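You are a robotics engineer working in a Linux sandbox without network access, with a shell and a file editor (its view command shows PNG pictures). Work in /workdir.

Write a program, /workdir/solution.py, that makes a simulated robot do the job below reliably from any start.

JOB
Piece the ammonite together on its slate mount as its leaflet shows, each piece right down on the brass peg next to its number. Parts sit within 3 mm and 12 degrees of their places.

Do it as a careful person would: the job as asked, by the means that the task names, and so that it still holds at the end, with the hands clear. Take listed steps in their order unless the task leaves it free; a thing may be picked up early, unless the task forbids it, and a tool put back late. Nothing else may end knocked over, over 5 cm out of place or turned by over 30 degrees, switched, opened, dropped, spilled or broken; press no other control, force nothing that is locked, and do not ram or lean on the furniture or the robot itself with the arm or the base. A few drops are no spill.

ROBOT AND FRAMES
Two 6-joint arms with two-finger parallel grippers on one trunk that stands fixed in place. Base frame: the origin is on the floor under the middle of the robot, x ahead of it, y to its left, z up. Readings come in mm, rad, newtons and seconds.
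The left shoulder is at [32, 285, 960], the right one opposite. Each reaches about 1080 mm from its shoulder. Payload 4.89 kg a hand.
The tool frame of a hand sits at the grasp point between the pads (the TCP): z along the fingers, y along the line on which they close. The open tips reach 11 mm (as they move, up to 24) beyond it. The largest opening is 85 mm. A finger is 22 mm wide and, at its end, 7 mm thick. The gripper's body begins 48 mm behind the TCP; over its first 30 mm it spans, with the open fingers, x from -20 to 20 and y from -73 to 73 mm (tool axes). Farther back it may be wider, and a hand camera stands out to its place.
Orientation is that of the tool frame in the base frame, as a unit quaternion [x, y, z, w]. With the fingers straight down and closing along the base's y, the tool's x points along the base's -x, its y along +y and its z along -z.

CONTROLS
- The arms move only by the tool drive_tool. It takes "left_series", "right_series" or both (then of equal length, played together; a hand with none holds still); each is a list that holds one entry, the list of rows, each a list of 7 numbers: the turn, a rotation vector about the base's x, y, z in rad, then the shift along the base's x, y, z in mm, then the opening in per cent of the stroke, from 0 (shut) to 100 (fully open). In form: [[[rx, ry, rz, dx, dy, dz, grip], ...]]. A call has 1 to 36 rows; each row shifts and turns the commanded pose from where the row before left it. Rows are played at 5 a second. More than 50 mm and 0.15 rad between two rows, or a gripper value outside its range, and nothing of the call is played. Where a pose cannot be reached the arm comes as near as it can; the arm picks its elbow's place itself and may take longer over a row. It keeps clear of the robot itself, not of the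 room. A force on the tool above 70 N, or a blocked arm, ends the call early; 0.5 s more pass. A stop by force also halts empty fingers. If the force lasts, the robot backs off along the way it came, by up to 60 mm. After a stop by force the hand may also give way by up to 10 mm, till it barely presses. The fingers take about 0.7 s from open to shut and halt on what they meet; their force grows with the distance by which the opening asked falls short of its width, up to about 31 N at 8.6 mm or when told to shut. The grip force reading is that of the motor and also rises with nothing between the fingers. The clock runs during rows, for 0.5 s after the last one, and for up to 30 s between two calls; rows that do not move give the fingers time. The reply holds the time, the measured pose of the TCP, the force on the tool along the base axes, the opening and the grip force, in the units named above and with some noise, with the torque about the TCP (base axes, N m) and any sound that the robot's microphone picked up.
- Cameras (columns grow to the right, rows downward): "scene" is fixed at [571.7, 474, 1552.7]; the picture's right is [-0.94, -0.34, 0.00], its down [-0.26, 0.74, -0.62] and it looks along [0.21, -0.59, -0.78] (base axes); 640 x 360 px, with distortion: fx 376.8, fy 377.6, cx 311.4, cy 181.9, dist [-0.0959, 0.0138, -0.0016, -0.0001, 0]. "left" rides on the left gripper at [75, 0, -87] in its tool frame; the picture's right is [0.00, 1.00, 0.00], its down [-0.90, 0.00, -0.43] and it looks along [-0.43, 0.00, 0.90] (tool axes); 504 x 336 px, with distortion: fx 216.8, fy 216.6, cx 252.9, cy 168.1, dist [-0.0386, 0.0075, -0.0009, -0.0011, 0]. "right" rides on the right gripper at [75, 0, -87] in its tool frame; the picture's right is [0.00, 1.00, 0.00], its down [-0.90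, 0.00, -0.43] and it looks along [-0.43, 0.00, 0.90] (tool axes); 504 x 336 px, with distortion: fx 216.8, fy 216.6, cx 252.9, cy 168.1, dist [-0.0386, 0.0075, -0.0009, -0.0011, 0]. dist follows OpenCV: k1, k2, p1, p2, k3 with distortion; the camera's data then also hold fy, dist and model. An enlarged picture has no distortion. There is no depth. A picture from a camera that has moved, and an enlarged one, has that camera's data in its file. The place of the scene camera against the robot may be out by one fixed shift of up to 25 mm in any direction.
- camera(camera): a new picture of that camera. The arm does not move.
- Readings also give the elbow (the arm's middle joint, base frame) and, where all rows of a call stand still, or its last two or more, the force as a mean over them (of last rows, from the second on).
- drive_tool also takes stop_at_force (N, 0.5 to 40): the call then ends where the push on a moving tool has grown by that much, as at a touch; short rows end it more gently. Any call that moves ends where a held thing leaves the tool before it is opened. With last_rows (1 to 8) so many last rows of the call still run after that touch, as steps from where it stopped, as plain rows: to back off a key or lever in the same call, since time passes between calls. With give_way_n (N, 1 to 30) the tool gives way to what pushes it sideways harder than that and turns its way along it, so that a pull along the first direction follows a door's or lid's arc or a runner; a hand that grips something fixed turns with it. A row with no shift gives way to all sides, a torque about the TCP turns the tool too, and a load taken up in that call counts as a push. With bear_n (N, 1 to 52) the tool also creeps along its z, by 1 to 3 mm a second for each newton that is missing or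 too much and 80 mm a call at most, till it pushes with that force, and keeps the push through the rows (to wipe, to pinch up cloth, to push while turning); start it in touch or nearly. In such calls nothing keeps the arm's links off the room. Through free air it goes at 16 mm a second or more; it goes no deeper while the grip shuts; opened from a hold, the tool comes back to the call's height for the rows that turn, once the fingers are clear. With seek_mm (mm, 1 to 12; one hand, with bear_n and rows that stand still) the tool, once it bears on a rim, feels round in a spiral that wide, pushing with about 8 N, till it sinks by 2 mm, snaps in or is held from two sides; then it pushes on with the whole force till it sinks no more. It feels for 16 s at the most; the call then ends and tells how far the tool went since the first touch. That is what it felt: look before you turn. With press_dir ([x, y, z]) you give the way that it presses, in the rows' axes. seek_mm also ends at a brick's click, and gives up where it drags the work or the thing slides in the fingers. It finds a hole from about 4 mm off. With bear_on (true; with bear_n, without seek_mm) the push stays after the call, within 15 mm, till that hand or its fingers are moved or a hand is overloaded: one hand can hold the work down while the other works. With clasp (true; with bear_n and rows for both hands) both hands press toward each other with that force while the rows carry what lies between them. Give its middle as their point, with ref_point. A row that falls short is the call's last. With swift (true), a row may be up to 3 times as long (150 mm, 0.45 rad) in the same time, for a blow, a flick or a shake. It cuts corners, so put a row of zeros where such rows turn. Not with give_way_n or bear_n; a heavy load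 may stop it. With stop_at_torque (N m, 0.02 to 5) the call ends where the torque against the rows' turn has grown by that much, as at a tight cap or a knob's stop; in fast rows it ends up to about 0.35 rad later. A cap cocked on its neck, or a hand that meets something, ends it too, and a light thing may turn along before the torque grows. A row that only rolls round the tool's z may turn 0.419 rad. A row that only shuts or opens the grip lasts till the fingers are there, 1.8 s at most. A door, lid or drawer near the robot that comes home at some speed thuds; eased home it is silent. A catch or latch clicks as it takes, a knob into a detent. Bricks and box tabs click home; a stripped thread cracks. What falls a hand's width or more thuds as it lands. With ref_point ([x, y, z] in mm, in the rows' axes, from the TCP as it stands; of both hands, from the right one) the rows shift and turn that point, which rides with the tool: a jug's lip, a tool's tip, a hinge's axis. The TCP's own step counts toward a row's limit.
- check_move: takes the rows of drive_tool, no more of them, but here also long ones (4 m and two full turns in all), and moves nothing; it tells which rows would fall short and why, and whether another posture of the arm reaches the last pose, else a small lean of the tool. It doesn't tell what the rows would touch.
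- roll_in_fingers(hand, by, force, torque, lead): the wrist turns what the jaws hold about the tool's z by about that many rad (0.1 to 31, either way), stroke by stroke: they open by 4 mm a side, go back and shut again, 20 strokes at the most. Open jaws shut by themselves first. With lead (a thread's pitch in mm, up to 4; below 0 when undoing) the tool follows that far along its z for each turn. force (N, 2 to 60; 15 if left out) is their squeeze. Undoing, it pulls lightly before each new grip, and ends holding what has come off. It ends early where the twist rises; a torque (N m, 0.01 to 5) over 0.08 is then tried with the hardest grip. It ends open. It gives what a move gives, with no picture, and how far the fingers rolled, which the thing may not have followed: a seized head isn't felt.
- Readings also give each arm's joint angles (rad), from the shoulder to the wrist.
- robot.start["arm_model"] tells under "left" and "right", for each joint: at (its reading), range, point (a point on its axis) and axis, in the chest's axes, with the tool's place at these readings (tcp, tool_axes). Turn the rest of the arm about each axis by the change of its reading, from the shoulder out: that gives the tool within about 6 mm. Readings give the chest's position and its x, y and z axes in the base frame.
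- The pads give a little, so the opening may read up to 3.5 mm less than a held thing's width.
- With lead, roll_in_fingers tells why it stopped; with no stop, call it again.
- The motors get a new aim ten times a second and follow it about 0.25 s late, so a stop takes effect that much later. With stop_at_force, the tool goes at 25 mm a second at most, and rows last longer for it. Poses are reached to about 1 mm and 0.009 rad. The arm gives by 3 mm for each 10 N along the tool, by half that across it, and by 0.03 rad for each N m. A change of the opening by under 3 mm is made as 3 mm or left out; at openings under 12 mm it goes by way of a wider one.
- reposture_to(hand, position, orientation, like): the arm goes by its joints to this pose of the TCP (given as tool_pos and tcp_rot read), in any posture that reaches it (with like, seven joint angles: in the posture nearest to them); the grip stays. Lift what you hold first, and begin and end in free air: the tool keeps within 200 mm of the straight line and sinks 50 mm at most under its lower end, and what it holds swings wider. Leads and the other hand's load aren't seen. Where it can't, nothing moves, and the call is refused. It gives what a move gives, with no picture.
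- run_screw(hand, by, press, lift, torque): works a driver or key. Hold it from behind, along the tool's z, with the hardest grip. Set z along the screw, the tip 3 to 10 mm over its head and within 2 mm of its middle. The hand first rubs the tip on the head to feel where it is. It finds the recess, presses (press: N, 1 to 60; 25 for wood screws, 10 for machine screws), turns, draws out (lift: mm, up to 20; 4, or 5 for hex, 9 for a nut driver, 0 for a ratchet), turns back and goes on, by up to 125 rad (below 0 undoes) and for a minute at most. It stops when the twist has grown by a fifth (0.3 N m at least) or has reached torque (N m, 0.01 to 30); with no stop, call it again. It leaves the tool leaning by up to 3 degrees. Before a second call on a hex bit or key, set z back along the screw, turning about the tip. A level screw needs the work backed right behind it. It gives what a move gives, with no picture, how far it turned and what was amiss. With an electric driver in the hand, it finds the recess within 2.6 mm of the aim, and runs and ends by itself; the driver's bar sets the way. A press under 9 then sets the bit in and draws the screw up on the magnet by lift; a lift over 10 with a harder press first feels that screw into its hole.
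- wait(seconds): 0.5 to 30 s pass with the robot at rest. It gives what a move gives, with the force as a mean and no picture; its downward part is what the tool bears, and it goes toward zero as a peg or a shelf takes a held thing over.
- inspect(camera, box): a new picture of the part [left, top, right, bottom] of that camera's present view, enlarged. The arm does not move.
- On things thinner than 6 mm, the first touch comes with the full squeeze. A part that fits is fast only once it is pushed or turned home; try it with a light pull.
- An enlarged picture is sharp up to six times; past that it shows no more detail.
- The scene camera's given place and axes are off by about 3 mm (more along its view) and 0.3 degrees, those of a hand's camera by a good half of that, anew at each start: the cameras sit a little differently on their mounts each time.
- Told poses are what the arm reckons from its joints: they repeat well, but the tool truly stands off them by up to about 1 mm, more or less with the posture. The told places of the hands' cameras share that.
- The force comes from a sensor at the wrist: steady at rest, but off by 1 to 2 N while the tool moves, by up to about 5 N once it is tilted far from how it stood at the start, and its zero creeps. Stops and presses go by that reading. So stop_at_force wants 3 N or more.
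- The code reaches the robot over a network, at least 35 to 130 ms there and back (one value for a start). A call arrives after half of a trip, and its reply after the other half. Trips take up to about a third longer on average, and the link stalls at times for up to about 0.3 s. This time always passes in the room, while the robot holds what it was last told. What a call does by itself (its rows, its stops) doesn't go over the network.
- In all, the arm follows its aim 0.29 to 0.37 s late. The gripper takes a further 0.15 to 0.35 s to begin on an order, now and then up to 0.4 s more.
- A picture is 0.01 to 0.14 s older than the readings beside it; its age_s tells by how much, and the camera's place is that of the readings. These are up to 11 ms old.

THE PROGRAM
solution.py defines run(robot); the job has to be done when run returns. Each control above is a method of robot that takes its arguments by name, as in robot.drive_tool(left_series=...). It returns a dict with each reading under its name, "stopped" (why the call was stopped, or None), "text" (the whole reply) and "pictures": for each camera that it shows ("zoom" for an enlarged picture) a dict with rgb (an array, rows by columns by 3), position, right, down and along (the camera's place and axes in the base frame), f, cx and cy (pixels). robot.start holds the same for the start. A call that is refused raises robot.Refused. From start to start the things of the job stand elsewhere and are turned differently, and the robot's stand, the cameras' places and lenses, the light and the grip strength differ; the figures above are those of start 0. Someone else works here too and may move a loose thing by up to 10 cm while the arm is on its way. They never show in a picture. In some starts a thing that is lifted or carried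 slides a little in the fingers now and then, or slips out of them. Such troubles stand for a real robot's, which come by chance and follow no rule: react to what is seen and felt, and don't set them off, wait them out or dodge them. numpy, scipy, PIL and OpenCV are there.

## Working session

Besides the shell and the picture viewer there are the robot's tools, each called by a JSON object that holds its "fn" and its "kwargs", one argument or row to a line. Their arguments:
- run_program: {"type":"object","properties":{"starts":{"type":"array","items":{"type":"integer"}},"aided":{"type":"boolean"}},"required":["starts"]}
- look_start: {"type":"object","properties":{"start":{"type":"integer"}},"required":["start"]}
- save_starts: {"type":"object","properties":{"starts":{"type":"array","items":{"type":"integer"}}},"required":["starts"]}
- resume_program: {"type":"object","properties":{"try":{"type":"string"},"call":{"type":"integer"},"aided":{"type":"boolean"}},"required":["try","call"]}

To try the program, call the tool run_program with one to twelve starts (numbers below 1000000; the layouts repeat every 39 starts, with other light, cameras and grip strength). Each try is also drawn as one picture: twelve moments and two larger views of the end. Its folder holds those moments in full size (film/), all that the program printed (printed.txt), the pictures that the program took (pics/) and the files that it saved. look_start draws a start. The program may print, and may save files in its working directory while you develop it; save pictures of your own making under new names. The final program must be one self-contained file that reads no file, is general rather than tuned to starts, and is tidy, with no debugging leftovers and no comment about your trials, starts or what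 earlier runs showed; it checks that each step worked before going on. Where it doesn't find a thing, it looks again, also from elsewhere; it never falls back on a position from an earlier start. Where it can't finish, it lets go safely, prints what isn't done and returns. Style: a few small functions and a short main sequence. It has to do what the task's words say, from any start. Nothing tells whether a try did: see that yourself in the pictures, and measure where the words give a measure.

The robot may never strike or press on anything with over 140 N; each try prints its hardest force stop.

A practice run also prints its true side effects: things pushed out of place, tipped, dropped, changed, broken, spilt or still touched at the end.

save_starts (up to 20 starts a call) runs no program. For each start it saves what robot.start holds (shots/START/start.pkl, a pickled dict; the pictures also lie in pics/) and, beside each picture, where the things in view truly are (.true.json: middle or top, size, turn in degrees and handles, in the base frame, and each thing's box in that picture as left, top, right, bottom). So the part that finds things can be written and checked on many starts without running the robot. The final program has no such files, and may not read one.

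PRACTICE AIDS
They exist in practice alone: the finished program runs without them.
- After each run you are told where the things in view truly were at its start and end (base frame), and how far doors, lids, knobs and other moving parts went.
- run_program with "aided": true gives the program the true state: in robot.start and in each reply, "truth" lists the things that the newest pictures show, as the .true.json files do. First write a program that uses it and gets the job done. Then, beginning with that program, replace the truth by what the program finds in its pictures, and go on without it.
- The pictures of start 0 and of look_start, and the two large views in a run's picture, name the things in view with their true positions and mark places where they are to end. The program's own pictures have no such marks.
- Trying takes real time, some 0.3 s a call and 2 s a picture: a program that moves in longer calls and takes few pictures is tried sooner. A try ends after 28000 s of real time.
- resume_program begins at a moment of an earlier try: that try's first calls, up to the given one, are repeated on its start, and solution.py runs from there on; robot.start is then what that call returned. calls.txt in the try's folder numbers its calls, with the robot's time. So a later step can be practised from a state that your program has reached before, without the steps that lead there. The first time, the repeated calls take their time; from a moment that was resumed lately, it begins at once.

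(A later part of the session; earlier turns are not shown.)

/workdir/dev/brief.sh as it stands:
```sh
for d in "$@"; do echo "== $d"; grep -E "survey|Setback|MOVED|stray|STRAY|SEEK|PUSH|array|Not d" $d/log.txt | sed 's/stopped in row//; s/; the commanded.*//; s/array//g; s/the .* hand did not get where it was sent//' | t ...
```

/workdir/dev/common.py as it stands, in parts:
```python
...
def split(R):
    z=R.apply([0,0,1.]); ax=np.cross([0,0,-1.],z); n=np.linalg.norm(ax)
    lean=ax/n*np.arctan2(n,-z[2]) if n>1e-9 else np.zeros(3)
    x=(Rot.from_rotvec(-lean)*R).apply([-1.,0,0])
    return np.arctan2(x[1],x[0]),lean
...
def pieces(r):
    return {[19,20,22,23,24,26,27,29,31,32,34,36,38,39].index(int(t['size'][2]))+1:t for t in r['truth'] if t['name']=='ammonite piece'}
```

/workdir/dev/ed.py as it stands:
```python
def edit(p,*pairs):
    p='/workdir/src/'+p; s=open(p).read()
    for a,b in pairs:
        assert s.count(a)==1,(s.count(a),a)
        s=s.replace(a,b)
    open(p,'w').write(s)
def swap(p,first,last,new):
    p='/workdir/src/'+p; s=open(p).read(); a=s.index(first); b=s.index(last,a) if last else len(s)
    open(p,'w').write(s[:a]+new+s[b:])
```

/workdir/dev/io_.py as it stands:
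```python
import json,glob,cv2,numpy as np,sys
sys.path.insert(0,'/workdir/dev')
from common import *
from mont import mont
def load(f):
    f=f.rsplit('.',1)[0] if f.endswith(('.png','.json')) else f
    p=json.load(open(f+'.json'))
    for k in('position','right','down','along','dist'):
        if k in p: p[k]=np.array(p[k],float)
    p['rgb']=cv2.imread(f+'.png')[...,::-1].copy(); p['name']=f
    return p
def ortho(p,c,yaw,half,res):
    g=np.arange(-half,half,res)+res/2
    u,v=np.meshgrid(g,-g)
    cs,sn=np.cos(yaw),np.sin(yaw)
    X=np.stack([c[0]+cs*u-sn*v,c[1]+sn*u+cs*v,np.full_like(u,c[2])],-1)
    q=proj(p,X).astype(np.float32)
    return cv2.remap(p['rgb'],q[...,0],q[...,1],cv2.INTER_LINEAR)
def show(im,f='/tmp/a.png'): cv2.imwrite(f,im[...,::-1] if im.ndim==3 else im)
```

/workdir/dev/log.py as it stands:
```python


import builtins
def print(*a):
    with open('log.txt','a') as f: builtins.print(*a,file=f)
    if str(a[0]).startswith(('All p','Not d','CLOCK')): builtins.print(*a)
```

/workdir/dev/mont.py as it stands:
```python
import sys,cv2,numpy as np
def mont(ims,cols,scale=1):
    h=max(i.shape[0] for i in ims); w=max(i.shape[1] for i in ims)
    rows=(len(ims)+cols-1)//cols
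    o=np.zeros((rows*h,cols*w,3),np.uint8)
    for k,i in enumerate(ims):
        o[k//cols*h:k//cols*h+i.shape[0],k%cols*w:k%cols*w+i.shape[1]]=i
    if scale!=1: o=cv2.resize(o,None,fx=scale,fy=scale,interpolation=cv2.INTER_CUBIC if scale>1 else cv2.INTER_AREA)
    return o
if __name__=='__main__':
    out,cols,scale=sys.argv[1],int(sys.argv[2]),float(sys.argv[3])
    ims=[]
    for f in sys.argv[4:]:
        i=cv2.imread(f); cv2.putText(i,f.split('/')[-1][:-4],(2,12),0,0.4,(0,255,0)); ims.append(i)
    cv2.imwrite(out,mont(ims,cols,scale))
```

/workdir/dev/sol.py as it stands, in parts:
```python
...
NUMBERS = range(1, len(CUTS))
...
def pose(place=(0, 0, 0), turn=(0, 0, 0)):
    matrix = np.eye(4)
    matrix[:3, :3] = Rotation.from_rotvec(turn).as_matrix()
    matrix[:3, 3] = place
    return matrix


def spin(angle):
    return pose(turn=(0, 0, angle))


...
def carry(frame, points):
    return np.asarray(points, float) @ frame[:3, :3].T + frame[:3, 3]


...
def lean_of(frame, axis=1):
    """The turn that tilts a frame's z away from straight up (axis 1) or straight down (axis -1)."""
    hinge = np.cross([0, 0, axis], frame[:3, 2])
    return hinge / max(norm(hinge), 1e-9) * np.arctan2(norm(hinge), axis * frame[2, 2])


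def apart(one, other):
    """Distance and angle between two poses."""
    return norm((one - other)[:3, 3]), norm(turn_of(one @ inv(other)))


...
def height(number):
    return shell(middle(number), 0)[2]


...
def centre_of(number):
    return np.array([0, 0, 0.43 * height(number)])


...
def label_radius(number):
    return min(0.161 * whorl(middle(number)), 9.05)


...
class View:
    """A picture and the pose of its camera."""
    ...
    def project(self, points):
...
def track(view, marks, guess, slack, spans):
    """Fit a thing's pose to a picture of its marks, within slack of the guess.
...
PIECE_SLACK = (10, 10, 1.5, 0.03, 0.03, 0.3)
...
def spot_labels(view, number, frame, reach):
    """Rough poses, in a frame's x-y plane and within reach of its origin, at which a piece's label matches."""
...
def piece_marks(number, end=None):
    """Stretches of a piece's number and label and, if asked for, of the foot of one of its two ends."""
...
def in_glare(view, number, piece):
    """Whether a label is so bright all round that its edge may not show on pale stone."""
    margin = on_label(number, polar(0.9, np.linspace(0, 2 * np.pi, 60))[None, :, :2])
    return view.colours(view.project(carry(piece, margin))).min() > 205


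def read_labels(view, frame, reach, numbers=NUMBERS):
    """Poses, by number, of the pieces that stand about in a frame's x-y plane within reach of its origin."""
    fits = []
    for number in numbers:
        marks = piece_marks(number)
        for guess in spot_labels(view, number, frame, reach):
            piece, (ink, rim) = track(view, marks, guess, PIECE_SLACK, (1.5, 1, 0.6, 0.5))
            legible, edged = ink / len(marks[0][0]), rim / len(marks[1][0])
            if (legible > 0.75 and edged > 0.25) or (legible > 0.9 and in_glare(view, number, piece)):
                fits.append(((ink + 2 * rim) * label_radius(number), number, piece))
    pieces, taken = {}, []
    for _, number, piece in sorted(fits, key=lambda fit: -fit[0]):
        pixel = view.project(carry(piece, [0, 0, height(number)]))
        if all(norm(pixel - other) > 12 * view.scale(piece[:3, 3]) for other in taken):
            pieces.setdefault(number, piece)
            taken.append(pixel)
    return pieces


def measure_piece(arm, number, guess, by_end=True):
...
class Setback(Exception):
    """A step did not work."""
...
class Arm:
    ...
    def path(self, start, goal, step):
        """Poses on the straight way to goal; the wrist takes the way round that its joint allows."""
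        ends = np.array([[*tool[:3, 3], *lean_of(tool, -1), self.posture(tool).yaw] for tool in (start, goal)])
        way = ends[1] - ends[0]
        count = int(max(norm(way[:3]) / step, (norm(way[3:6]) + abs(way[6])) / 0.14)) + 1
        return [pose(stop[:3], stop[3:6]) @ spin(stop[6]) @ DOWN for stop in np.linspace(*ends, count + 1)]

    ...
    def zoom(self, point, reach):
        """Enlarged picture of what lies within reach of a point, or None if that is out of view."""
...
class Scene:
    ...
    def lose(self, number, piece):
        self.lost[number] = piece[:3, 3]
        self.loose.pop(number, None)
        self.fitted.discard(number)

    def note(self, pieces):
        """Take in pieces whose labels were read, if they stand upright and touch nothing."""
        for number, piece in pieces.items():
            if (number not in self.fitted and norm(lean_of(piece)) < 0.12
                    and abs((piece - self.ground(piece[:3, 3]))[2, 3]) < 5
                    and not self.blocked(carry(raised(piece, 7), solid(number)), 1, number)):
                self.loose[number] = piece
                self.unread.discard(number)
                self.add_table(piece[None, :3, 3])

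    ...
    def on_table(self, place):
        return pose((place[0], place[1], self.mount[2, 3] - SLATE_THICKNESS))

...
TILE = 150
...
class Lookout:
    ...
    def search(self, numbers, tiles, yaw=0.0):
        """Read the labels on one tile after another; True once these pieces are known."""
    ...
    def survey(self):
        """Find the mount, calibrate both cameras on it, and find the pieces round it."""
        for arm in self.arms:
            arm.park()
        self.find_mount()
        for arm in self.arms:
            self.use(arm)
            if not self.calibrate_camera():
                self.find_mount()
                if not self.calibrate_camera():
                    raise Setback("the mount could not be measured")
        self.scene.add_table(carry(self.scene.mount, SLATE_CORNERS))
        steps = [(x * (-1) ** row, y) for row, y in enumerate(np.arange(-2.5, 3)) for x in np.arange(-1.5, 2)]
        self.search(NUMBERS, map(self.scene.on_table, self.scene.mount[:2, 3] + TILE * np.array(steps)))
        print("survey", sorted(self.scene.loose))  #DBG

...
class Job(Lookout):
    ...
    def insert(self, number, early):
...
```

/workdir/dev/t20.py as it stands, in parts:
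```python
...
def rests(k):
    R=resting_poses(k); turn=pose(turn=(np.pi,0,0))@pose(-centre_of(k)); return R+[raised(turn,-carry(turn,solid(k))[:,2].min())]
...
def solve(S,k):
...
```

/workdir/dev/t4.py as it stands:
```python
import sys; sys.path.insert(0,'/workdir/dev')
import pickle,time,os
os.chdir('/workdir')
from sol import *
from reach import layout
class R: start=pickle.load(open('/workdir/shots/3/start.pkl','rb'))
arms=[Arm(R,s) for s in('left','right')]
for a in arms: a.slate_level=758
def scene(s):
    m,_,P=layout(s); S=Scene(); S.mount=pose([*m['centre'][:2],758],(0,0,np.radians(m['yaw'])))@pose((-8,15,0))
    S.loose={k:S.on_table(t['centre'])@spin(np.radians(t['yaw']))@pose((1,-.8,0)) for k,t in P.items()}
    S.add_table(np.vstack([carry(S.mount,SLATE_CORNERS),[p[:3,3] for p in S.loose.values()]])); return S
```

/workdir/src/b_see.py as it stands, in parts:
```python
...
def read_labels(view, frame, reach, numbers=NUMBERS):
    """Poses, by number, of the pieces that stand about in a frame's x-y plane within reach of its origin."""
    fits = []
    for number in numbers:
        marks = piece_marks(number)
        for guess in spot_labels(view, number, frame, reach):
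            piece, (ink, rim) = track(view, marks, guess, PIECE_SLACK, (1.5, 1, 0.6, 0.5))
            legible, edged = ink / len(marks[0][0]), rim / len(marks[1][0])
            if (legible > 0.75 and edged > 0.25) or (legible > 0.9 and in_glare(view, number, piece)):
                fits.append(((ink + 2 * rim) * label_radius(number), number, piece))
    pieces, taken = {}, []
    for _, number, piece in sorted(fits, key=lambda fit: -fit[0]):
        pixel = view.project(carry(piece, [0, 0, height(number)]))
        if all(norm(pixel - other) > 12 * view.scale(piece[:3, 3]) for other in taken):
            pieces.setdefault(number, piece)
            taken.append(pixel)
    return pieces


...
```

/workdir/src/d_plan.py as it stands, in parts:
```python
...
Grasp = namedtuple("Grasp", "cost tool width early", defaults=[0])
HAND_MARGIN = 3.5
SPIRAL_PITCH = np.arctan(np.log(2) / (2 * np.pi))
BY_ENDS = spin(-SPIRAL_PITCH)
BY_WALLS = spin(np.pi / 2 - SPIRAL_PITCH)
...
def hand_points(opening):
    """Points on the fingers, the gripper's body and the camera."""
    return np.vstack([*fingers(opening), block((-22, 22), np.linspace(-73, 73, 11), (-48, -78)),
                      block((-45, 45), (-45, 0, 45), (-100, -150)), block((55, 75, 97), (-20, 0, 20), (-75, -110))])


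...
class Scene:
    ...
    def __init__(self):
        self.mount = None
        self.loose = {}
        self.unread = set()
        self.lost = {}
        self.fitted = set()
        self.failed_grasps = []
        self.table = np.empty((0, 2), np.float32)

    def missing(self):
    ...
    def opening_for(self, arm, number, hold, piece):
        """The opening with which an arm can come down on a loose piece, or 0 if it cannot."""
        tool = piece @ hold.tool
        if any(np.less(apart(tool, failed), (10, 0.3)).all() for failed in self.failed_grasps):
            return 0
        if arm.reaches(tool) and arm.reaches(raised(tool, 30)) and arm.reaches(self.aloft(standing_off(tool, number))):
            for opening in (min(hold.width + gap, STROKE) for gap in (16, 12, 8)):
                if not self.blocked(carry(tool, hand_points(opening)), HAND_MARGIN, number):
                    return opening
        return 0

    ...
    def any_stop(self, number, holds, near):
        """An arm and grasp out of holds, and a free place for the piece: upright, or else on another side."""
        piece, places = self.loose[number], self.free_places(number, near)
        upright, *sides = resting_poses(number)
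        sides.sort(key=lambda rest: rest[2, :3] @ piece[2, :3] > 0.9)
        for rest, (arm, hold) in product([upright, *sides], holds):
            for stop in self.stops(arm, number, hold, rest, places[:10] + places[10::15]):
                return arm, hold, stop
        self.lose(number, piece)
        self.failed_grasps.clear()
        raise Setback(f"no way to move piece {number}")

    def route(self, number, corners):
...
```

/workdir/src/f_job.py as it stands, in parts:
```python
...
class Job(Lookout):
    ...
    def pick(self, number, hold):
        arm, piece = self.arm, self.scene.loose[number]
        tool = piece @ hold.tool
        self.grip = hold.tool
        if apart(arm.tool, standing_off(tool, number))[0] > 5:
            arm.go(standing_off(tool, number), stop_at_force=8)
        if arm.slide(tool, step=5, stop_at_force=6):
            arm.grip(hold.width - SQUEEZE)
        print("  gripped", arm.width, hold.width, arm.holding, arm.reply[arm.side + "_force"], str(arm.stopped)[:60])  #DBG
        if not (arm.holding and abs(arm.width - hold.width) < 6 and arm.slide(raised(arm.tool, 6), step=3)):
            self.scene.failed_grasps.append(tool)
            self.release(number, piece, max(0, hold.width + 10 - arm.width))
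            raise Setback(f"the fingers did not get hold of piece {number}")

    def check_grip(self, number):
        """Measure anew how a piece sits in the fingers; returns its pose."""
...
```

```bash
cd /workdir; bash dev/brief.sh runs/017_start9 | grep -v "^ stray" | cut -c1-120; bash dev/brief.sh runs/017_start11 | grep -v "^ stray" | cut -c1-120
```

```text
== runs/017_start9
survey [1, 2, 3, 4, 5, 6, 7, 8, 9, 10, 11, 12, 13, 14]
stray DROP 1 [760. 50. 759.] 5
Setback: test drop
 STRAY 1 [744. 109. 749.] up [-0.98 0.13 -0.14]
plan 1 right 6.0(p-130 c90 y90 l0.51 e0 w19) (([684., -15., 757.]), ([0.1, 1. , 0. ])) 249.9
 STRAY 1 [689. -39. 756.] up [ 0.82 -0.06 -0.57]
plan 1 left 6.8(p130 c6 y91 l0.11 e0 w33) (([688., -27., 761.]), ([ 0.7, 0.7, -0.3])) 414.9
Setback: the fingers did not get hold of piece 1
 STRAY 1 [689. -40. 756.] up [ 0.82 -0.06 -0.57]
plan 1 left 6.7(p-130 c-6 y-89 l0.11 e0 w33) (([688., -17., 761.]), ([ 0.7, 0.7, -0.3])) 557.8
Setback: the fingers did not get hold of piece 1
 STRAY 1 [690. -40. 756.] up [ 0.82 -0.07 -0.56]
plan 1 left 6.8(p-120 c-5 y-88 l0.43 e0 w32) (([687., -16., 758.]), ([ 0.7, 0.7, -0.2])) 691.5
Setback: the fingers did not get hold of piece 1
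 STRAY 1 [685. -40. 752.] up [ 0.99 -0.09 -0.1 ]
plan 1 left 3.3(p80 c0 y84 l0.29 e0 w34) (([691., -22., 747.]), ([ 0.4, -0. , 0.9])) 826.0
stray DROP 2 [918. 95. 757.] 175
Setback: test drop
 STRAY 2 [980. 125. 751.] up [ 0.37 -0.93 -0.02]
plan 2 left 4.7(p0 c80 y110 l0.43 e0 w23) (([696., -27., 751.]), ([ 0.4, -0.9, 0. ])) 1045.8
 STRAY 2 [698. -28. 751.] up [ 0.37 -0.93 -0.01]
plan 2 left 6.2(p-20 c90 y90 l0.50 e0 w20) (([690., -12., 755.]), ([-1. , -0.3, -0.1])) 1205.0
 STRAY 2 [685. -15. 750.] up [-0.99 0.12 -0.11]
plan 2 left 7.4(p-50 c90 y90 l0.50 e0 w20) (([698., -22., 756.]), ([-0., -1., 0.])) 1372.3
 STRAY 2 [695. -32. 751.] up [ 0.35 -0.94 -0.01]
plan 2 left 7.4(p80 c-2 y4 l0.21 e0 w23) (([689., -22., 748.]), ([ 0. , -0.4, 0.9])) 1537.9
 SEEK [ 0.5 -1.79 0.94] [-0.9, 0.4, 1.3] 3 (left hand): it sank and bears again, or is held from two sides; th
stray DROP 3 [829. -54. 757.] 163
Setback: test drop
 STRAY 3 [826. -55. 764.] up [ 0.18 -0.31 0.93]
plan 3 right 2.0(p-10 c0 y174 l0.28 e0 w25) (([709., -62., 741.]), ([0., 0., 1.])) 1771.5
plan 4 left 2.7(p20 c0 y-6 l0.30 e0 w26) (([769., 138., 740.]), ([0., 0., 1.])) 1857.0
Setback: : None
plan 5 left 0.1(p-0 c0 y-6 l0.13 e0 w29) (([709., 198., 740.]), ([0., 0., 1.])) 1959.2
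stray DROP 5 [828. 92. 757.] -63
Setback: test drop
 STRAY 5 [823. 178. 754.] up [-0.98 0.14 -0.12]
plan 5 left 7.1(p-50 c90 y90 l0.50 e0 w24) (([700., -17., 762.]), ([ 0., -1., -0.])) 2094.5
 STRAY 5 [698. -29. 756.] up [ 0.4 -0.92 -0.02]
plan 5 left 5.3(p80 c-2 y4 l0.42 e0 w31) (([689., -22., 748.]), ([ 0. , -0.4, 0.9])) 2262.9
stray DROP 6 [ 756. -100. 759.] 154
Setback: test drop
 STRAY 6 [658. -35. 753.] up [ 0.28 -0.96 -0. ]
plan 6 left 4.6(p80 c-2 y4 l0.42 e0 w32) (([688., -22., 747.]), ([ 0. , -0.4, 0.9])) 2487.4
stray DROP 8 [918. 101. 759.] 58
Setback: test drop
 STRAY 8 [930. 119. 758.] up [-0.98 0.15 -0.13]
plan 8 left 3.2(p-120 c90 y90 l0.51 e0 w29) (([679., -12., 759.]), ([-0.1, 1. , -0. ])) 2777.3
 STRAY 8 [677. -20. 753.] up [0.28 0.96 0.01]
plan 8 right 2.0(p80 c0 y174 l0.40 e0 w35) (([688., -22., 746.]), ([0. , 0.4, 0.9])) 2940.1
 SEEK [1.9 0.14 0.48] [0.0, -1.7, 1.6] 3 (left hand): it sank and bears again, or is held from two sides; the 
plan 9 right 0.0(p-0 c0 y-6 l0.19 e0 w38) (([ 708., -142., 740.]), ([0., 0., 1.])) 3057.6
Setback: : 3 (right hand): the force on the tool changed by as much as was asked
 SEEK [ 2.41 -0.94 0.5 ] [-0.4, -1.2, 2.4] 3 (left hand): it sank and bears again, or is held from two sides; 
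 SEEK [ 1.77 -1.67 1.56] [-0.7, -0.5, 0.5] 3 (left hand): it sank and bears again, or is held from two sides; 
stray DROP 11 [750. -26. 757.] -39
Setback: test drop
 STRAY 11 [755. -29. 752.] up [0.31 0.35 0.88]
plan 11 left 1.6(p20 c0 y174 l0.22 e0 w44) (([708., -42., 741.]), ([0., 0., 1.])) 3400.2
 SEEK [ 1.06 -1.1 0.93] [-0.3, 0.1, 0.3] 3 (left hand): it sank and bears again, or is held from two sides; th
 MOVED 13 [ 1. 1. -1.]
plan 13 right 2.0(p20 c0 y174 l0.24 e0 w49) (([ 948., -242., 740.]), ([0., 0., 1.])) 3535.2
== runs/017_start11
survey [1, 2, 3, 4, 5, 6, 7, 8, 9, 11, 12, 13, 14]
stray DROP 1 [673. 141. 760.] 6
Setback: test drop
 STRAY 1 [609. 155. 749.] up [-0.98 0.16 -0.08]
plan 1 left 5.8(p-130 c90 y90 l0.51 e0 w19) (([961., 99., 757.]), ([0.1, 1. , 0. ])) 263.2
 STRAY 1 [959. 96. 752.] up [0.45 0.89 0.02]
plan 1 left 5.2(p-170 c90 y90 l0.52 e0 w20) (([655., 316., 756.]), ([-0.9, 0.5, -0.1])) 398.1
 STRAY 1 [661. 317. 749.] up [-0.98 0.15 -0.13]
plan 1 left 5.9(p-130 c90 y90 l0.51 e0 w19) (([964., -1., 757.]), ([0.1, 1. , 0. ])) 534.4
 STRAY 1 [957. -3. 752.] up [0.45 0.89 0.02]
plan 1 right 3.2(p80 c0 y174 l0.42 e0 w21) (([ 902., -190., 746.]), ([0. , 0.4, 0.9])) 706.6
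 MOVED LATE 2 None
 MOVED 2 [-62. -73. 0.]
stray DROP 2 [830. 190. 760.] 145
Setback: test drop
 STRAY 2 [838. 185. 751.] up [0.37 0.93 0.03]
plan 2 left 8.6(p120 c-5 y165 l0.92 e0 w24) (([640., 2., 751.]), ([0.4, 0.9, 0. ])) 951.3
 STRAY 2 [641. 2. 751.] up [ 0.37 0.93 -0.01]
plan 2 left 4.2(p80 c2 y164 l0.42 e0 w23) (([722., 330., 745.]), ([0.1, 0.4, 0.9])) 1109.6
 SEEK [ 1.69 0.5 -0.44] [0.4, 0.2, 1.2] 3 (left hand): it sank and bears again, or is held from two sides; the
stray DROP 3 [735. 46. 758.] 104
Setback: test drop
 STRAY 3 [734. 56. 770.] up [-0.98 0.15 -0.12]
Setback: no way to move piece 3
 STRAY 3 [734. 56. 770.] up [-0.98 0.15 -0.15]
plan 3 left 4.2(p180 c-80 y-10 l0.53 e0 w23) (([643., -19., 752.]), ([-1. , 0.1, -0.1])) 1468.6
 STRAY 3 [643. -19. 752.] up [-0.98 0.13 -0.13]
plan 3 left 6.0(p-130 c90 y90 l0.51 e0 w22) (([641., -21., 758.]), ([0., 1., 0.])) 1626.2
 STRAY 3 [648. -22. 754.] up [0.43 0.9 0.01]
plan 3 left 3.9(p80 c2 y164 l0.40 e0 w27) (([642., -10., 746.]), ([0.1, 0.4, 0.9])) 1779.5
 SEEK [ 1.18 -0.56 -0.26] [1.5, 1.0, 1.2] 3 (left hand): it sank and bears again, or is held from two sides; t
stray DROP 4 [904. 66. 758.] -151
Setback: test drop
 STRAY 4 [943. 77. 762.] up [-0.14 0.08 -0.99]
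plan 4 left 5.7(p-140 c0 y174 l0.32 e0 w26) (([865., 305., 764.]), ([ 0.2, -0.9, -0.4])) 2003.7
 STRAY 4 [864. 299. 752.] up [ 0.34 -0.94 0.01]
plan 4 left 4.8(p80 c-2 y4 l0.42 e0 w28) (([642., 10., 746.]), ([ 0. , -0.4, 0.9])) 2136.1
stray DROP 5 [741. 188. 758.] -1
Setback: test drop
 STRAY 5 [680. 230. 754.] up [-0.98 0.15 -0.14]
Setback: no way to move piece 5
 STRAY 5 [680. 230. 754.] up [-0.98 0.16 -0.13]
Setback: no way to move piece 5
 STRAY 5 [680. 230. 754.] up [-0.98 0.16 -0.14]
Setback: no way to move piece 5
 STRAY 5 [680. 230. 754.] up [-0.98 0.16 -0.15]
Setback: no way to move piece 5
 STRAY 5 [680. 230. 754.] up [-0.98 0.15 -0.14]
Setback: no way to move piece 5
 STRAY 5 [680. 230. 754.] up [-0.98 0.16 -0.15]
Setback: no way to move piece 5
 STRAY 5 [680. 230. 754.] up [-0.98 0.16 -0.14]
Setback: no way to move piece 5
 STRAY 5 [680. 230. 754.] up [-0.98 0.15 -0.15]
Setback: no way to move piece 5
 STRAY 5 [680. 230. 754.] up [-0.98 0.15 -0.14]
Setback: no way to move piece 5
 STRAY 5 [680. 230. 754.] up [-0.98 0.15 -0.14]
Setback: no way to move piece 5
 STRAY 5 [680. 230. 754.] up [-0.97 0.18 -0.15]
Setback: no way to move piece 5
 STRAY 5 [680. 230. 754.] up [-0.98 0.15 -0.14]
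Setback: no way to move piece 5
 STRAY 5 [680. 230. 754.] up [-0.98 0.15 -0.15]
Setback: no way to move piece 5
 STRAY 5 [680. 230. 754.] up [-0.97 0.16 -0.16]
Setback: no way to move piece 5
 STRAY 5 [680. 230. 754.] up [-0.98 0.15 -0.15]
Setback: no way to move piece 5
 STRAY 5 [680. 230. 754.] up [-0.98 0.15 -0.16]
Setback: no way to move piece 5
 STRAY 5 [680. 230. 754.] up [-0.98 0.15 -0.15]
Setback: no way to move piece 5
Not done (too many setbacks); pieces not fitted: [5, 6, 7, 8, 9, 10, 11, 12, 13, 14]
```

```bash
cd /workdir; export OMP_NUM_THREADS=1 OPENBLAS_NUM_THREADS=1; cat > dev/t22.py <<'EOF'
import sys; sys.path.insert(0,'/workdir/dev')
from io_ import load,mont
from t4 import *
import glob,os
run,k=sys.argv[1],int(sys.argv[2]); S=scene(int(run.split('start')[-1])); P=S.loose[k]; ims=[]
for f in sorted(glob.glob(run+'/pics/*zoom.png'),key=lambda f:int(os.path.basename(f).split('_')[0]))[11:36]:
    v=View(load(f)); q=v.project(carry(P,[0,0,height(k)]))
    if not(0<q[0]<504 and 0<q[1]<336): continue
    c=v.camera[:3,3]; d=v.camera[:3,:3]@[*((np.array([252,168])-v.centre)/v.focal),1]; at=c+d*(768-c[2])/d[2]; frame=pose((*at[:2],740))
    print(f,q.round(),at.round(),(P[:3,3]-frame[:3,3]).round())
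    for number in NUMBERS:
        marks=piece_marks(number)
        for g in spot_labels(v,number,frame,88):
            p,(ink,rim)=track(v,marks,g,PIECE_SLACK,(1.5,1,.6,.5))
            if apart(p,P)[0]<15: print('   ',number,p[:3,3].round(),round(ink/len(marks[0][0]),2),rim,np.degrees(lean_of(p)).round(),round((ink+2*rim)*label_radius(number)))
    print('  read',{n:p[:3,3].round() for n,p in read_labels(v,frame,88).items()})
    ims.append(v.rgb[...,::-1].astype(np.uint8))
cv2.imwrite('/tmp/m.png',mont(ims,2,1))
EOF
python dev/t22.py runs/017_start11 10
```

```text
runs/017_start11/pics/073_zoom.png [422. 100.] [878. 138. 768.] [-41.  93.   0.]
    1 [845. 225. 740.] 0.24 6 [ 0. -0.  0.] 168
    1 [846. 226. 740.] 0.19 5 [ 0. -0.  0.] 136
    6 [833. 226. 740.] 0.37 6 [-0.  1.  0.] 398
    9 [837. 226. 740.] 0.44 3 [-1.  1.  0.] 389
    10 [832. 224. 739.] 0.66 4 [-1.  0.  0.] 652
    13 [836. 227. 737.] 0.83 40 [-1.  0.  0.] 1430
    14 [836. 226. 737.] 0.64 40 [-2.  0.  0.] 1258
  read {13: array([836., 227., 737.])}
runs/017_start11/pics/075_zoom.png [398. 332.] [728. 138. 768.] [109.  94.   0.]
  read {}
runs/017_start11/pics/083_zoom.png [164. 330.] [730. 288. 768.] [108. -57.   0.]
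  read {8: array([747., 259., 740.]), 14: array([643., 242., 741.])}
runs/017_start11/pics/085_zoom.png [149. 101.] [878. 288. 768.] [-40. -57.   0.]
    2 [836. 223. 740.] 0.58 8 [ 0. -0.  0.] 411
    5 [838. 228. 739.] 0.52 18 [ 2.  0. -0.] 688
    6 [838. 226. 740.] 0.47 2 [ 0. -0.  0.] 407
    8 [836. 229. 738.] 0.6 21 [ 3.  0. -0.] 824
    8 [837. 229. 739.] 0.49 15 [ 3. -0.  0.] 634
    8 [848. 238. 740.] 0.1 3 [ 0. -0.  0.] 127
    8 [848. 238. 740.] 0.06 2 [-0.  0.  0.] 81
    9 [834. 230. 739.] 0.44 8 [ 1. -0.  0.] 480
    10 [837. 229. 740.] 1.0 40 [-0. -0.  0.] 1602
    11 [836. 230. 739.] 0.65 40 [ 0.  0. -0.] 1231
    11 [835. 230. 739.] 0.41 37 [-0.  1.  0.] 986
    11 [850. 226. 740.] 0.08 3 [ 0.  0. -0.] 118
    12 [836. 230. 738.] 0.73 40 [ 1.  1. -0.] 1339
    12 [846. 239. 740.] 0.13 3 [-0.  0.  0.] 163
    12 [846. 239. 740.] 0.11 1 [-0.  0.  0.] 109
    13 [835. 231. 738.] 0.83 40 [ 1.  2. -0.] 1430
    14 [834. 232. 737.] 0.65 40 [ 2.  2. -0.] 1267
    14 [845. 240. 740.] 0.04 2 [ 0.  0. -0.] 72
    14 [845. 239. 740.] 0.11 3 [-0.  0.  0.] 145
  read {10: array([837., 229., 740.]), 4: array([887., 300., 740.])}
```

View /tmp/m.png

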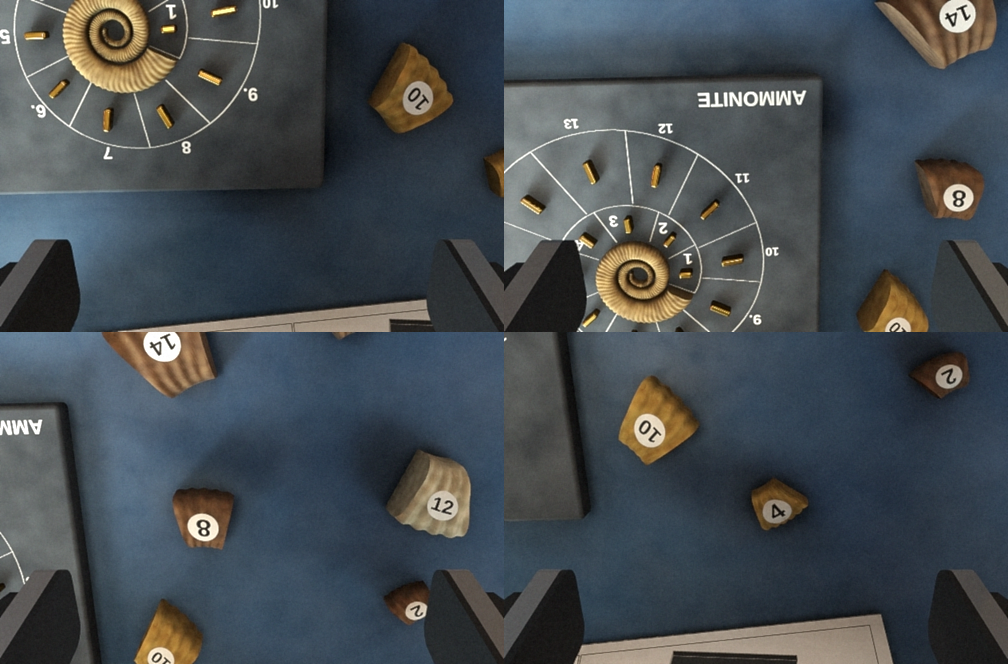

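```bash
cd /workdir; export OMP_NUM_THREADS=1 OPENBLAS_NUM_THREADS=1; python - <<'EOF'
import pickle,numpy as np
rows=pickle.load(open('/tmp/rA.pkl','rb'))+pickle.load(open('/tmp/rB.pkl','rb'))
t=np.array([r[4] for r in rows if r[3]]); print(len(t),np.sort(t)[:25])
print([ (r[0],r[1],r[2],r[4],r[5]) for r in rows if r[3] and r[4]<0.93])
EOF
cd dev && python - <<'EOF'
from ed import *
edit('b_see.py',
('''        for guess in spot_labels(view, number, frame, reach):''','''        for guess in spot_labels(view, number, frame, reach + 10):'''),
('''            pieces.setdefault(number, piece)
            taken.append(pixel)
''','''            taken.append(pixel)
            if np.abs(carry(inv(frame), piece[:3, 3])[:2]).max() < reach:
                pieces.setdefault(number, piece)
'''))
edit('d_plan.py',
('''        """Take in pieces whose labels were read, if they stand upright and touch nothing."""
        for number, piece in pieces.items():
''','''        """Take in pieces whose labels were read, if they stand upright and touch nothing."""
        for (number, piece), (other, known) in product(pieces.items(), list(self.loose.items())):
            if other != number and apart(piece, known)[0] < 15:
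                self.lose(other, known)
        for number, piece in pieces.items():
'''))
edit('e_look.py',
('''        self.search(NUMBERS, map(self.scene.on_table, self.scene.mount[:2, 3] + TILE * np.array(steps)))
''','''        tiles = self.scene.mount[:2, 3] + TILE * np.array(steps)
        self.search(NUMBERS, map(self.scene.on_table, [*tiles, *tiles[::-1] + [-50, 50]]))
'''))
EOF
cd /workdir; bash dev/build.sh dev/log.py; python dev/t22.py runs/017_start11 10 | grep -A0 -E "read|png"
cat > dev/t23.py <<'EOF'
from t20 import *
S=scene(11); S.fitted={1,2,3,4}; [S.loose.pop(i) for i in (1,2,3,4)]
import re
p=S.on_table((680,230))@spin(0)@rests(5)[3]
import sol
for yaw in np.radians([92,92+90,92+180,92-90]):
  for m in (3.5,1.5,0.5):
    sol.HAND_MARGIN=m
    r=rests(5)[3]; q=spin(yaw)@r; c=carry(q,centre_of(5)); q=pose((689-c[0],223-c[1],740))@q
    S.loose[5]=q; S.unread={5}; L=dict(S.loose)
    print(np.degrees(yaw),m,q[:3,3].round(),solve(S,5)); S.loose=L
EOF
cd dev; python t23.py
```

```text
134 [0.73 0.8  0.82 0.82 0.85 0.85 0.93 0.93 0.94 0.96 0.96 0.97 0.97 0.97
 0.97 0.97 0.97 0.98 0.98 0.98 0.98 0.99 0.99 0.99 0.99]
[('_start0', '083', 14, np.float64(0.82), np.int64(27)), ('_start5', '085', 2, np.float64(0.85), np.int64(30)), ('_start5', '092', 2, np.float64(0.85), np.int64(30)), ('_start7', '083', 8, np.float64(0.82), np.int64(33)), ('start10', '043', 9, np.float64(0.73), np.int64(22)), ('_start3', '084', 12, np.float64(0.8), np.int64(26))]
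runs/017_start11/pics/073_zoom.png [422. 100.] [878. 138. 768.] [-41.  93.   0.]
--
  read {}
runs/017_start11/pics/075_zoom.png [398. 332.] [728. 138. 768.] [109.  94.   0.]
  read {}
runs/017_start11/pics/083_zoom.png [164. 330.] [730. 288. 768.] [108. -57.   0.]
  read {8: array([747., 259., 740.]), 14: array([643., 242., 741.])}
runs/017_start11/pics/085_zoom.png [149. 101.] [878. 288. 768.] [-40. -57.   0.]
--
  read {10: array([837., 229., 740.]), 4: array([887., 300., 740.])}
92.0 3.5 [688. 213. 755.] r c5.9 endA+23 2s > l c2.5 up+23 3s > seat
92.0 1.5 [688. 213. 755.] r c5.5 endA+23 2s > l c2.5 up+23 3s > seat
92.0 0.5 [688. 213. 755.] r c4.9 endA+23 2s > l c2.0 up+23 3s > seat
182.0 3.5 [699. 222. 755.] FAIL 2s
182.0 1.5 [699. 222. 755.] l c5.9 endA+23 3s > l c2.5 up+23 3s > seat
182.0 0.5 [699. 222. 755.] l c5.9 endA+23 3s > l c2.0 up+23 3s > seat
272.0 3.5 [690. 233. 755.] l c5.2 endA+23 2s > r c2.5 up+23 3s > seat
272.0 1.5 [690. 233. 755.] l c4.8 endA+23 2s > r c2.5 up+23 3s > seat
272.0 0.5 [690. 233. 755.] l c4.8 endA+23 2s > r c2.0 up+23 3s > seat
2.0 3.5 [679. 224. 755.] l c7.5 endB+23 2s > l c5.2 up+23 3s > seat
2.0 1.5 [679. 224. 755.] l c6.8 endB+23 2s > r c4.1 up+23 3s > seat
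2.0 0.5 [679. 224. 755.] l c6.4 endB+23 2s > r c4.1 up+23 3s > seat
```

```bash
cd /workdir; export OMP_NUM_THREADS=1 OPENBLAS_NUM_THREADS=1; python - <<'EOF'
import pickle,numpy as np
rows=pickle.load(open('/tmp/rA.pkl','rb'))+pickle.load(open('/tmp/rB.pkl','rb'))
print(sorted((int(r[5]),r[2],int(np.nanmin(r[8][1]))) for r in rows if r[3])[:25])
print(sorted(((int(r[5]),r[2],float(r[4]),r[6]) for r in rows if not r[3] and r[4]>.75 and r[2]<10),reverse=True)[:15])
EOF
cat > dev/t24.py <<'EOF'
import sys; sys.path.insert(0,'/workdir/dev')
from io_ import load,mont
from t4 import *
import glob,os
# close-ups: try each number at the depth that its zoom implies
for run in sys.argv[1:]:
    out=[]
    for f in sorted(glob.glob(run+'/pics/*zoom.png'),key=lambda f:int(os.path.basename(f).split('_')[0]))[36:]:
        v=View(load(f))
        if v.focal[0]<500 or v.camera[2,3]>930: continue
        c=v.camera[:3,3]; d=v.camera[:3,:3]@[*((np.array([252,168])-v.centre)/v.focal),1]; best=None
        for k in NUMBERS:
            depth=(14+height(k)/2)*v.focal[0]/168; at=c+d*depth-[0,0,height(k)/2]
            if not 732<at[2]<800: continue
            marks=piece_marks(k)
            for g in spot_labels(v,k,pose(at),14):
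                p,(ink,rim)=track(v,marks,g,PIECE_SLACK,(1.5,1,.6,.5)); s=ink/len(marks[0][0])
                if s>.75 and (best is None or (ink+2*rim)*label_radius(k)>best[0]): best=((ink+2*rim)*label_radius(k),k,round(s,2),int(rim),in_glare(v,k,p),f[-12:-9])
        if best: out.append(best[1:])
    print(run,len(out),sorted(out,key=lambda b:b[2])[:12])
EOF
(python dev/t24.py runs/016_start16 runs/015_start23 > /tmp/a.txt & python dev/t24.py runs/014_start3 runs/015_start7 runs/014_start0 > /tmp/b.txt; wait); cat /tmp/a.txt /tmp/b.txt | sed 's/np.float64//g; s/np.True_/G/g; s/np.False_/-/g'
```

```text
[(9, 3, 224), (10, 9, 242), (15, 6, 246), (15, 9, 245), (16, 3, 248), (21, 3, 194), (21, 6, 247), (21, 9, 251), (22, 9, 222), (26, 7, 236), (26, 12, 224), (27, 3, 187), (27, 3, 233), (27, 6, 201), (27, 6, 243), (27, 14, 228), (28, 3, 233), (28, 6, 212), (29, 3, 243), (29, 8, 224), (30, 1, 210), (30, 2, 176), (30, 2, 205), (30, 12, 246), (33, 1, 234)]
[(40, 8, 0.84, [5]), (40, 1, 1.0, []), (38, 8, 0.76, [5]), (31, 3, 0.81, [2]), (28, 3, 0.8, [2]), (27, 3, 0.76, [2]), (26, 3, 0.8, [2]), (25, 3, 0.84, [2]), (25, 3, 0.76, [2]), (18, 2, 0.82, [3]), (18, 2, 0.82, [3]), (18, 1, 0.93, [11]), (17, 1, 0.92, [11]), (16, 2, 0.76, [3]), (16, 1, 0.86, [11])]
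runs/016_start16 88 [(3, (1.0), 27, -, '303'), (8, (0.78), 34, -, '407'), (8, (0.84), 36, -, '423'), (9, (1.0), 38, G, '058'), (2, (1.0), 39, -, '284'), (3, (1.0), 39, -, '403'), (8, (0.83), 39, -, '410'), (8, (0.83), 39, -, '415'), (8, (0.84), 39, -, '426'), (6, (1.0), 39, G, '631'), (6, (1.0), 39, -, '730'), (6, (1.0), 39, G, '734')]
runs/015_start23 84 [(3, (1.0), 24, G, '175'), (3, (1.0), 38, G, '180'), (8, (0.84), 39, -, '185'), (8, (0.85), 39, -, '190'), (8, (0.84), 39, -, '195'), (8, (0.84), 39, -, '199'), (1, (1.0), 40, -, '108'), (1, (1.0), 40, -, '112'), (1, (1.0), 40, -, '123'), (1, (1.0), 40, -, '127'), (1, (1.0), 40, -, '131'), (2, (1.0), 40, -, '139')]
runs/014_start3 89 [(3, (1.0), 32, -, '175'), (6, (1.0), 38, G, '297'), (7, (1.0), 39, G, '344'), (9, (1.0), 39, -, '433'), (1, (1.0), 40, -, '103'), (1, (1.0), 40, -, '108'), (1, (1.0), 40, -, '112'), (1, (1.0), 40, -, '115'), (1, (1.0), 40, -, '121'), (1, (1.0), 40, -, '124'), (2, (1.0), 40, -, '148'), (2, (1.0), 40, -, '153')]
runs/015_start7 78 [(9, (1.0), 36, -, '415'), (3, (1.0), 37, -, '163'), (8, (0.84), 37, -, '178'), (9, (1.0), 37, -, '401'), (9, (1.0), 37, -, '407'), (8, (0.83), 38, -, '173'), (9, (1.0), 38, -, '397'), (8, (0.82), 39, -, '168'), (8, (0.83), 39, -, '181'), (8, (0.82), 39, -, '184'), (9, (1.0), 39, -, '393'), (12, (1.0), 39, G, '510')]
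runs/014_start0 89 [(3, (1.0), 36, G, '174'), (8, (0.82), 37, -, '185'), (8, (0.79), 38, -, '182'), (6, (1.0), 39, -, '343'), (6, (1.0), 39, -, '351'), (6, (1.0), 39, -, '354'), (6, (1.0), 39, -, '357'), (1, (1.0), 40, -, '109'), (1, (1.0), 40, -, '111'), (1, (1.0), 40, -, '115'), (2, (1.0), 40, -, '144'), (2, (1.0), 40, -, '149')]
```

```bash
cd /workdir; export OMP_NUM_THREADS=1 OPENBLAS_NUM_THREADS=1; cd dev; python - <<'EOF'
from sol import *
import pickle,collections
N={k:len(piece_marks(k)[0][0]) for k in NUMBERS}; print(N,{k:round(label_radius(k),1) for k in NUMBERS})
rows=pickle.load(open('/tmp/rA.pkl','rb'))+pickle.load(open('/tmp/rB.pkl','rb'))
G=collections.defaultdict(list)
for r in rows: G[r[0],r[1]].append(r)
for name,score in (('count',lambda r:(r[4]*N[r[2]]+2*r[5])*label_radius(r[2])/1500),('share',lambda r:r[4]+r[5]/80),('share4',lambda r:r[4]+r[5]/160)):
    m=[]
    for key,rs in G.items():
        rs=[r for r in rs if (r[4]>.75 and r[5]>20) or (r[4]>.9 and np.nanmin(r[8][1])>205)]
        for t in rs:
            if t[3]:
                for f in rs:
                    if not f[3] and norm(f[7]-t[7])<14: m.append((round(float(score(t)-score(f)),2),t[2],f[2]))
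        for f in rs:
            if not f[3] and not any(t[3] and norm(f[7]-t[7])<14 for t in rs) and name=='count': print('lone false',f[:8])
    print(name,sorted(m)[:12])
EOF
```

```text
{1: 59, 2: 72, 3: 75, 4: 68, 5: 77, 6: 87, 7: 55, 8: 82, 9: 85, 10: 97, 11: 86, 12: 93, 13: 94, 14: 92} {1: np.float64(6.5), 2: np.float64(7.1), 3: np.float64(7.7), 4: np.float64(8.4), 5: 9.1, 6: 9.1, 7: 9.1, 8: 9.1, 9: 9.1, 10: 9.1, 11: 9.1, 12: 9.1, 13: 9.1, 14: 9.1}
lone false ('_start0', '081', 8, np.False_, np.float64(0.84), np.int64(40), [5], array([724., 237., 739.]))
lone false ('_start5', '118', 1, np.False_, np.float64(1.0), np.int64(40), [], array([ 755., -149.,  741.]))
lone false ('_start3', '049', 10, np.False_, np.float64(0.88), np.int64(40), [13], array([1021., -150.,  743.]))
count [(0.04, 13, 10), (0.04, 13, 10), (0.04, 13, 12), (0.05, 12, 13), (0.05, 13, 10), (0.05, 13, 10), (0.05, 13, 10), (0.06, 13, 10), (0.06, 13, 10), (0.06, 13, 10), (0.06, 13, 10), (0.06, 13, 12)]
share [(0.06, 13, 12), (0.09, 13, 10), (0.09, 13, 12), (0.09, 13, 12), (0.1, 13, 10), (0.1, 13, 12), (0.11, 13, 12), (0.12, 12, 13), (0.12, 13, 10), (0.12, 13, 10), (0.12, 13, 10), (0.12, 13, 12)]
share4 [(0.06, 13, 12), (0.09, 13, 10), (0.09, 13, 12), (0.09, 13, 12), (0.1, 13, 10), (0.1, 13, 12), (0.11, 13, 12), (0.12, 13, 10), (0.12, 13, 10), (0.12, 13, 10), (0.12, 13, 12), (0.13, 12, 13)]
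```

```bash
cd /workdir/dev && python - <<'EOF'
from ed import *
edit('b_see.py',
('''            if (legible > 0.75 and edged > 0.25) or (legible > 0.9 and in_glare(view, number, piece)):
                fits.append(((ink + 2 * rim) * label_radius(number), number, piece))
''','''            if legible > 0.85 and (edged > 0.4 or in_glare(view, number, piece)):
                fits.append((legible + edged / 2, number, piece))
'''))
edit('d_plan.py',
('''HAND_MARGIN = 3.5
''','''HAND_MARGIN = 3.5
TIGHT_MARGIN = 1
'''),
('''carry(tool, hand_points(opening)), HAND_MARGIN, number)''','''carry(tool, hand_points(opening)), self.margin, number)'''),
('''        self.failed_grasps = []
''','''        self.failed_grasps = []
        self.margin = HAND_MARGIN
'''),
('''        self.failed_grasps.clear()
''','''        self.failed_grasps.clear()
        self.margin = TIGHT_MARGIN
'''))
edit('f_job.py',
('''            raise Setback(f"the fingers did not get hold of piece {number}")
''','''            raise Setback(f"the fingers did not get hold of piece {number}")
        self.scene.margin = HAND_MARGIN
'''))
EOF
cd /workdir; bash dev/build.sh dev/log.py; python -c "import solution"; cat > dev/t25.py <<'EOF'
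import sys; sys.path.insert(0,'/workdir/dev')
from io_ import load,mont
from t4 import *
import glob,os
for run in sys.argv[1:]:
    S=scene(int(run.split('start')[-1])); got=Counter(); bad=[]
    for f in sorted(glob.glob(run+'/pics/*zoom.png'),key=lambda f:int(os.path.basename(f).split('_')[0]))[11:35]:
        v=View(load(f))
        if v.camera[2,3]<990: continue
        c=v.camera[:3,3]; d=v.camera[:3,:3]@[*((np.array([252,168])-v.centre)/v.focal),1]; at=c+d*(768-c[2])/d[2]
        for k,p in read_labels(v,pose((*at[:2],740)),88).items():
            if k in S.loose and apart(p,S.loose[k])[0]<8: got[k]+=1
            else: bad.append((f[-12:-9],k,p[:3,3].round()))
    print(run,'missing',[k for k in S.loose if k not in got],'bad',bad,flush=True)
EOF
export OMP_NUM_THREADS=1 OPENBLAS_NUM_THREADS=1; (python dev/t25.py runs/014_* runs/017_start9 > /tmp/a.txt & python dev/t25.py runs/015_* runs/017_start11 > /tmp/b.txt; wait); cat /tmp/a.txt /tmp/b.txt
```

```text
runs/014_start0 missing [] bad []
runs/014_start10 missing [] bad []
runs/014_start3 missing [] bad []
runs/014_start7 missing [8] bad []
runs/017_start9 missing [] bad []
runs/015_start16 missing [] bad []
runs/015_start23 missing [] bad []
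runs/015_start5 missing [] bad []
runs/015_start7 missing [8] bad []
runs/017_start11 missing [] bad []
```

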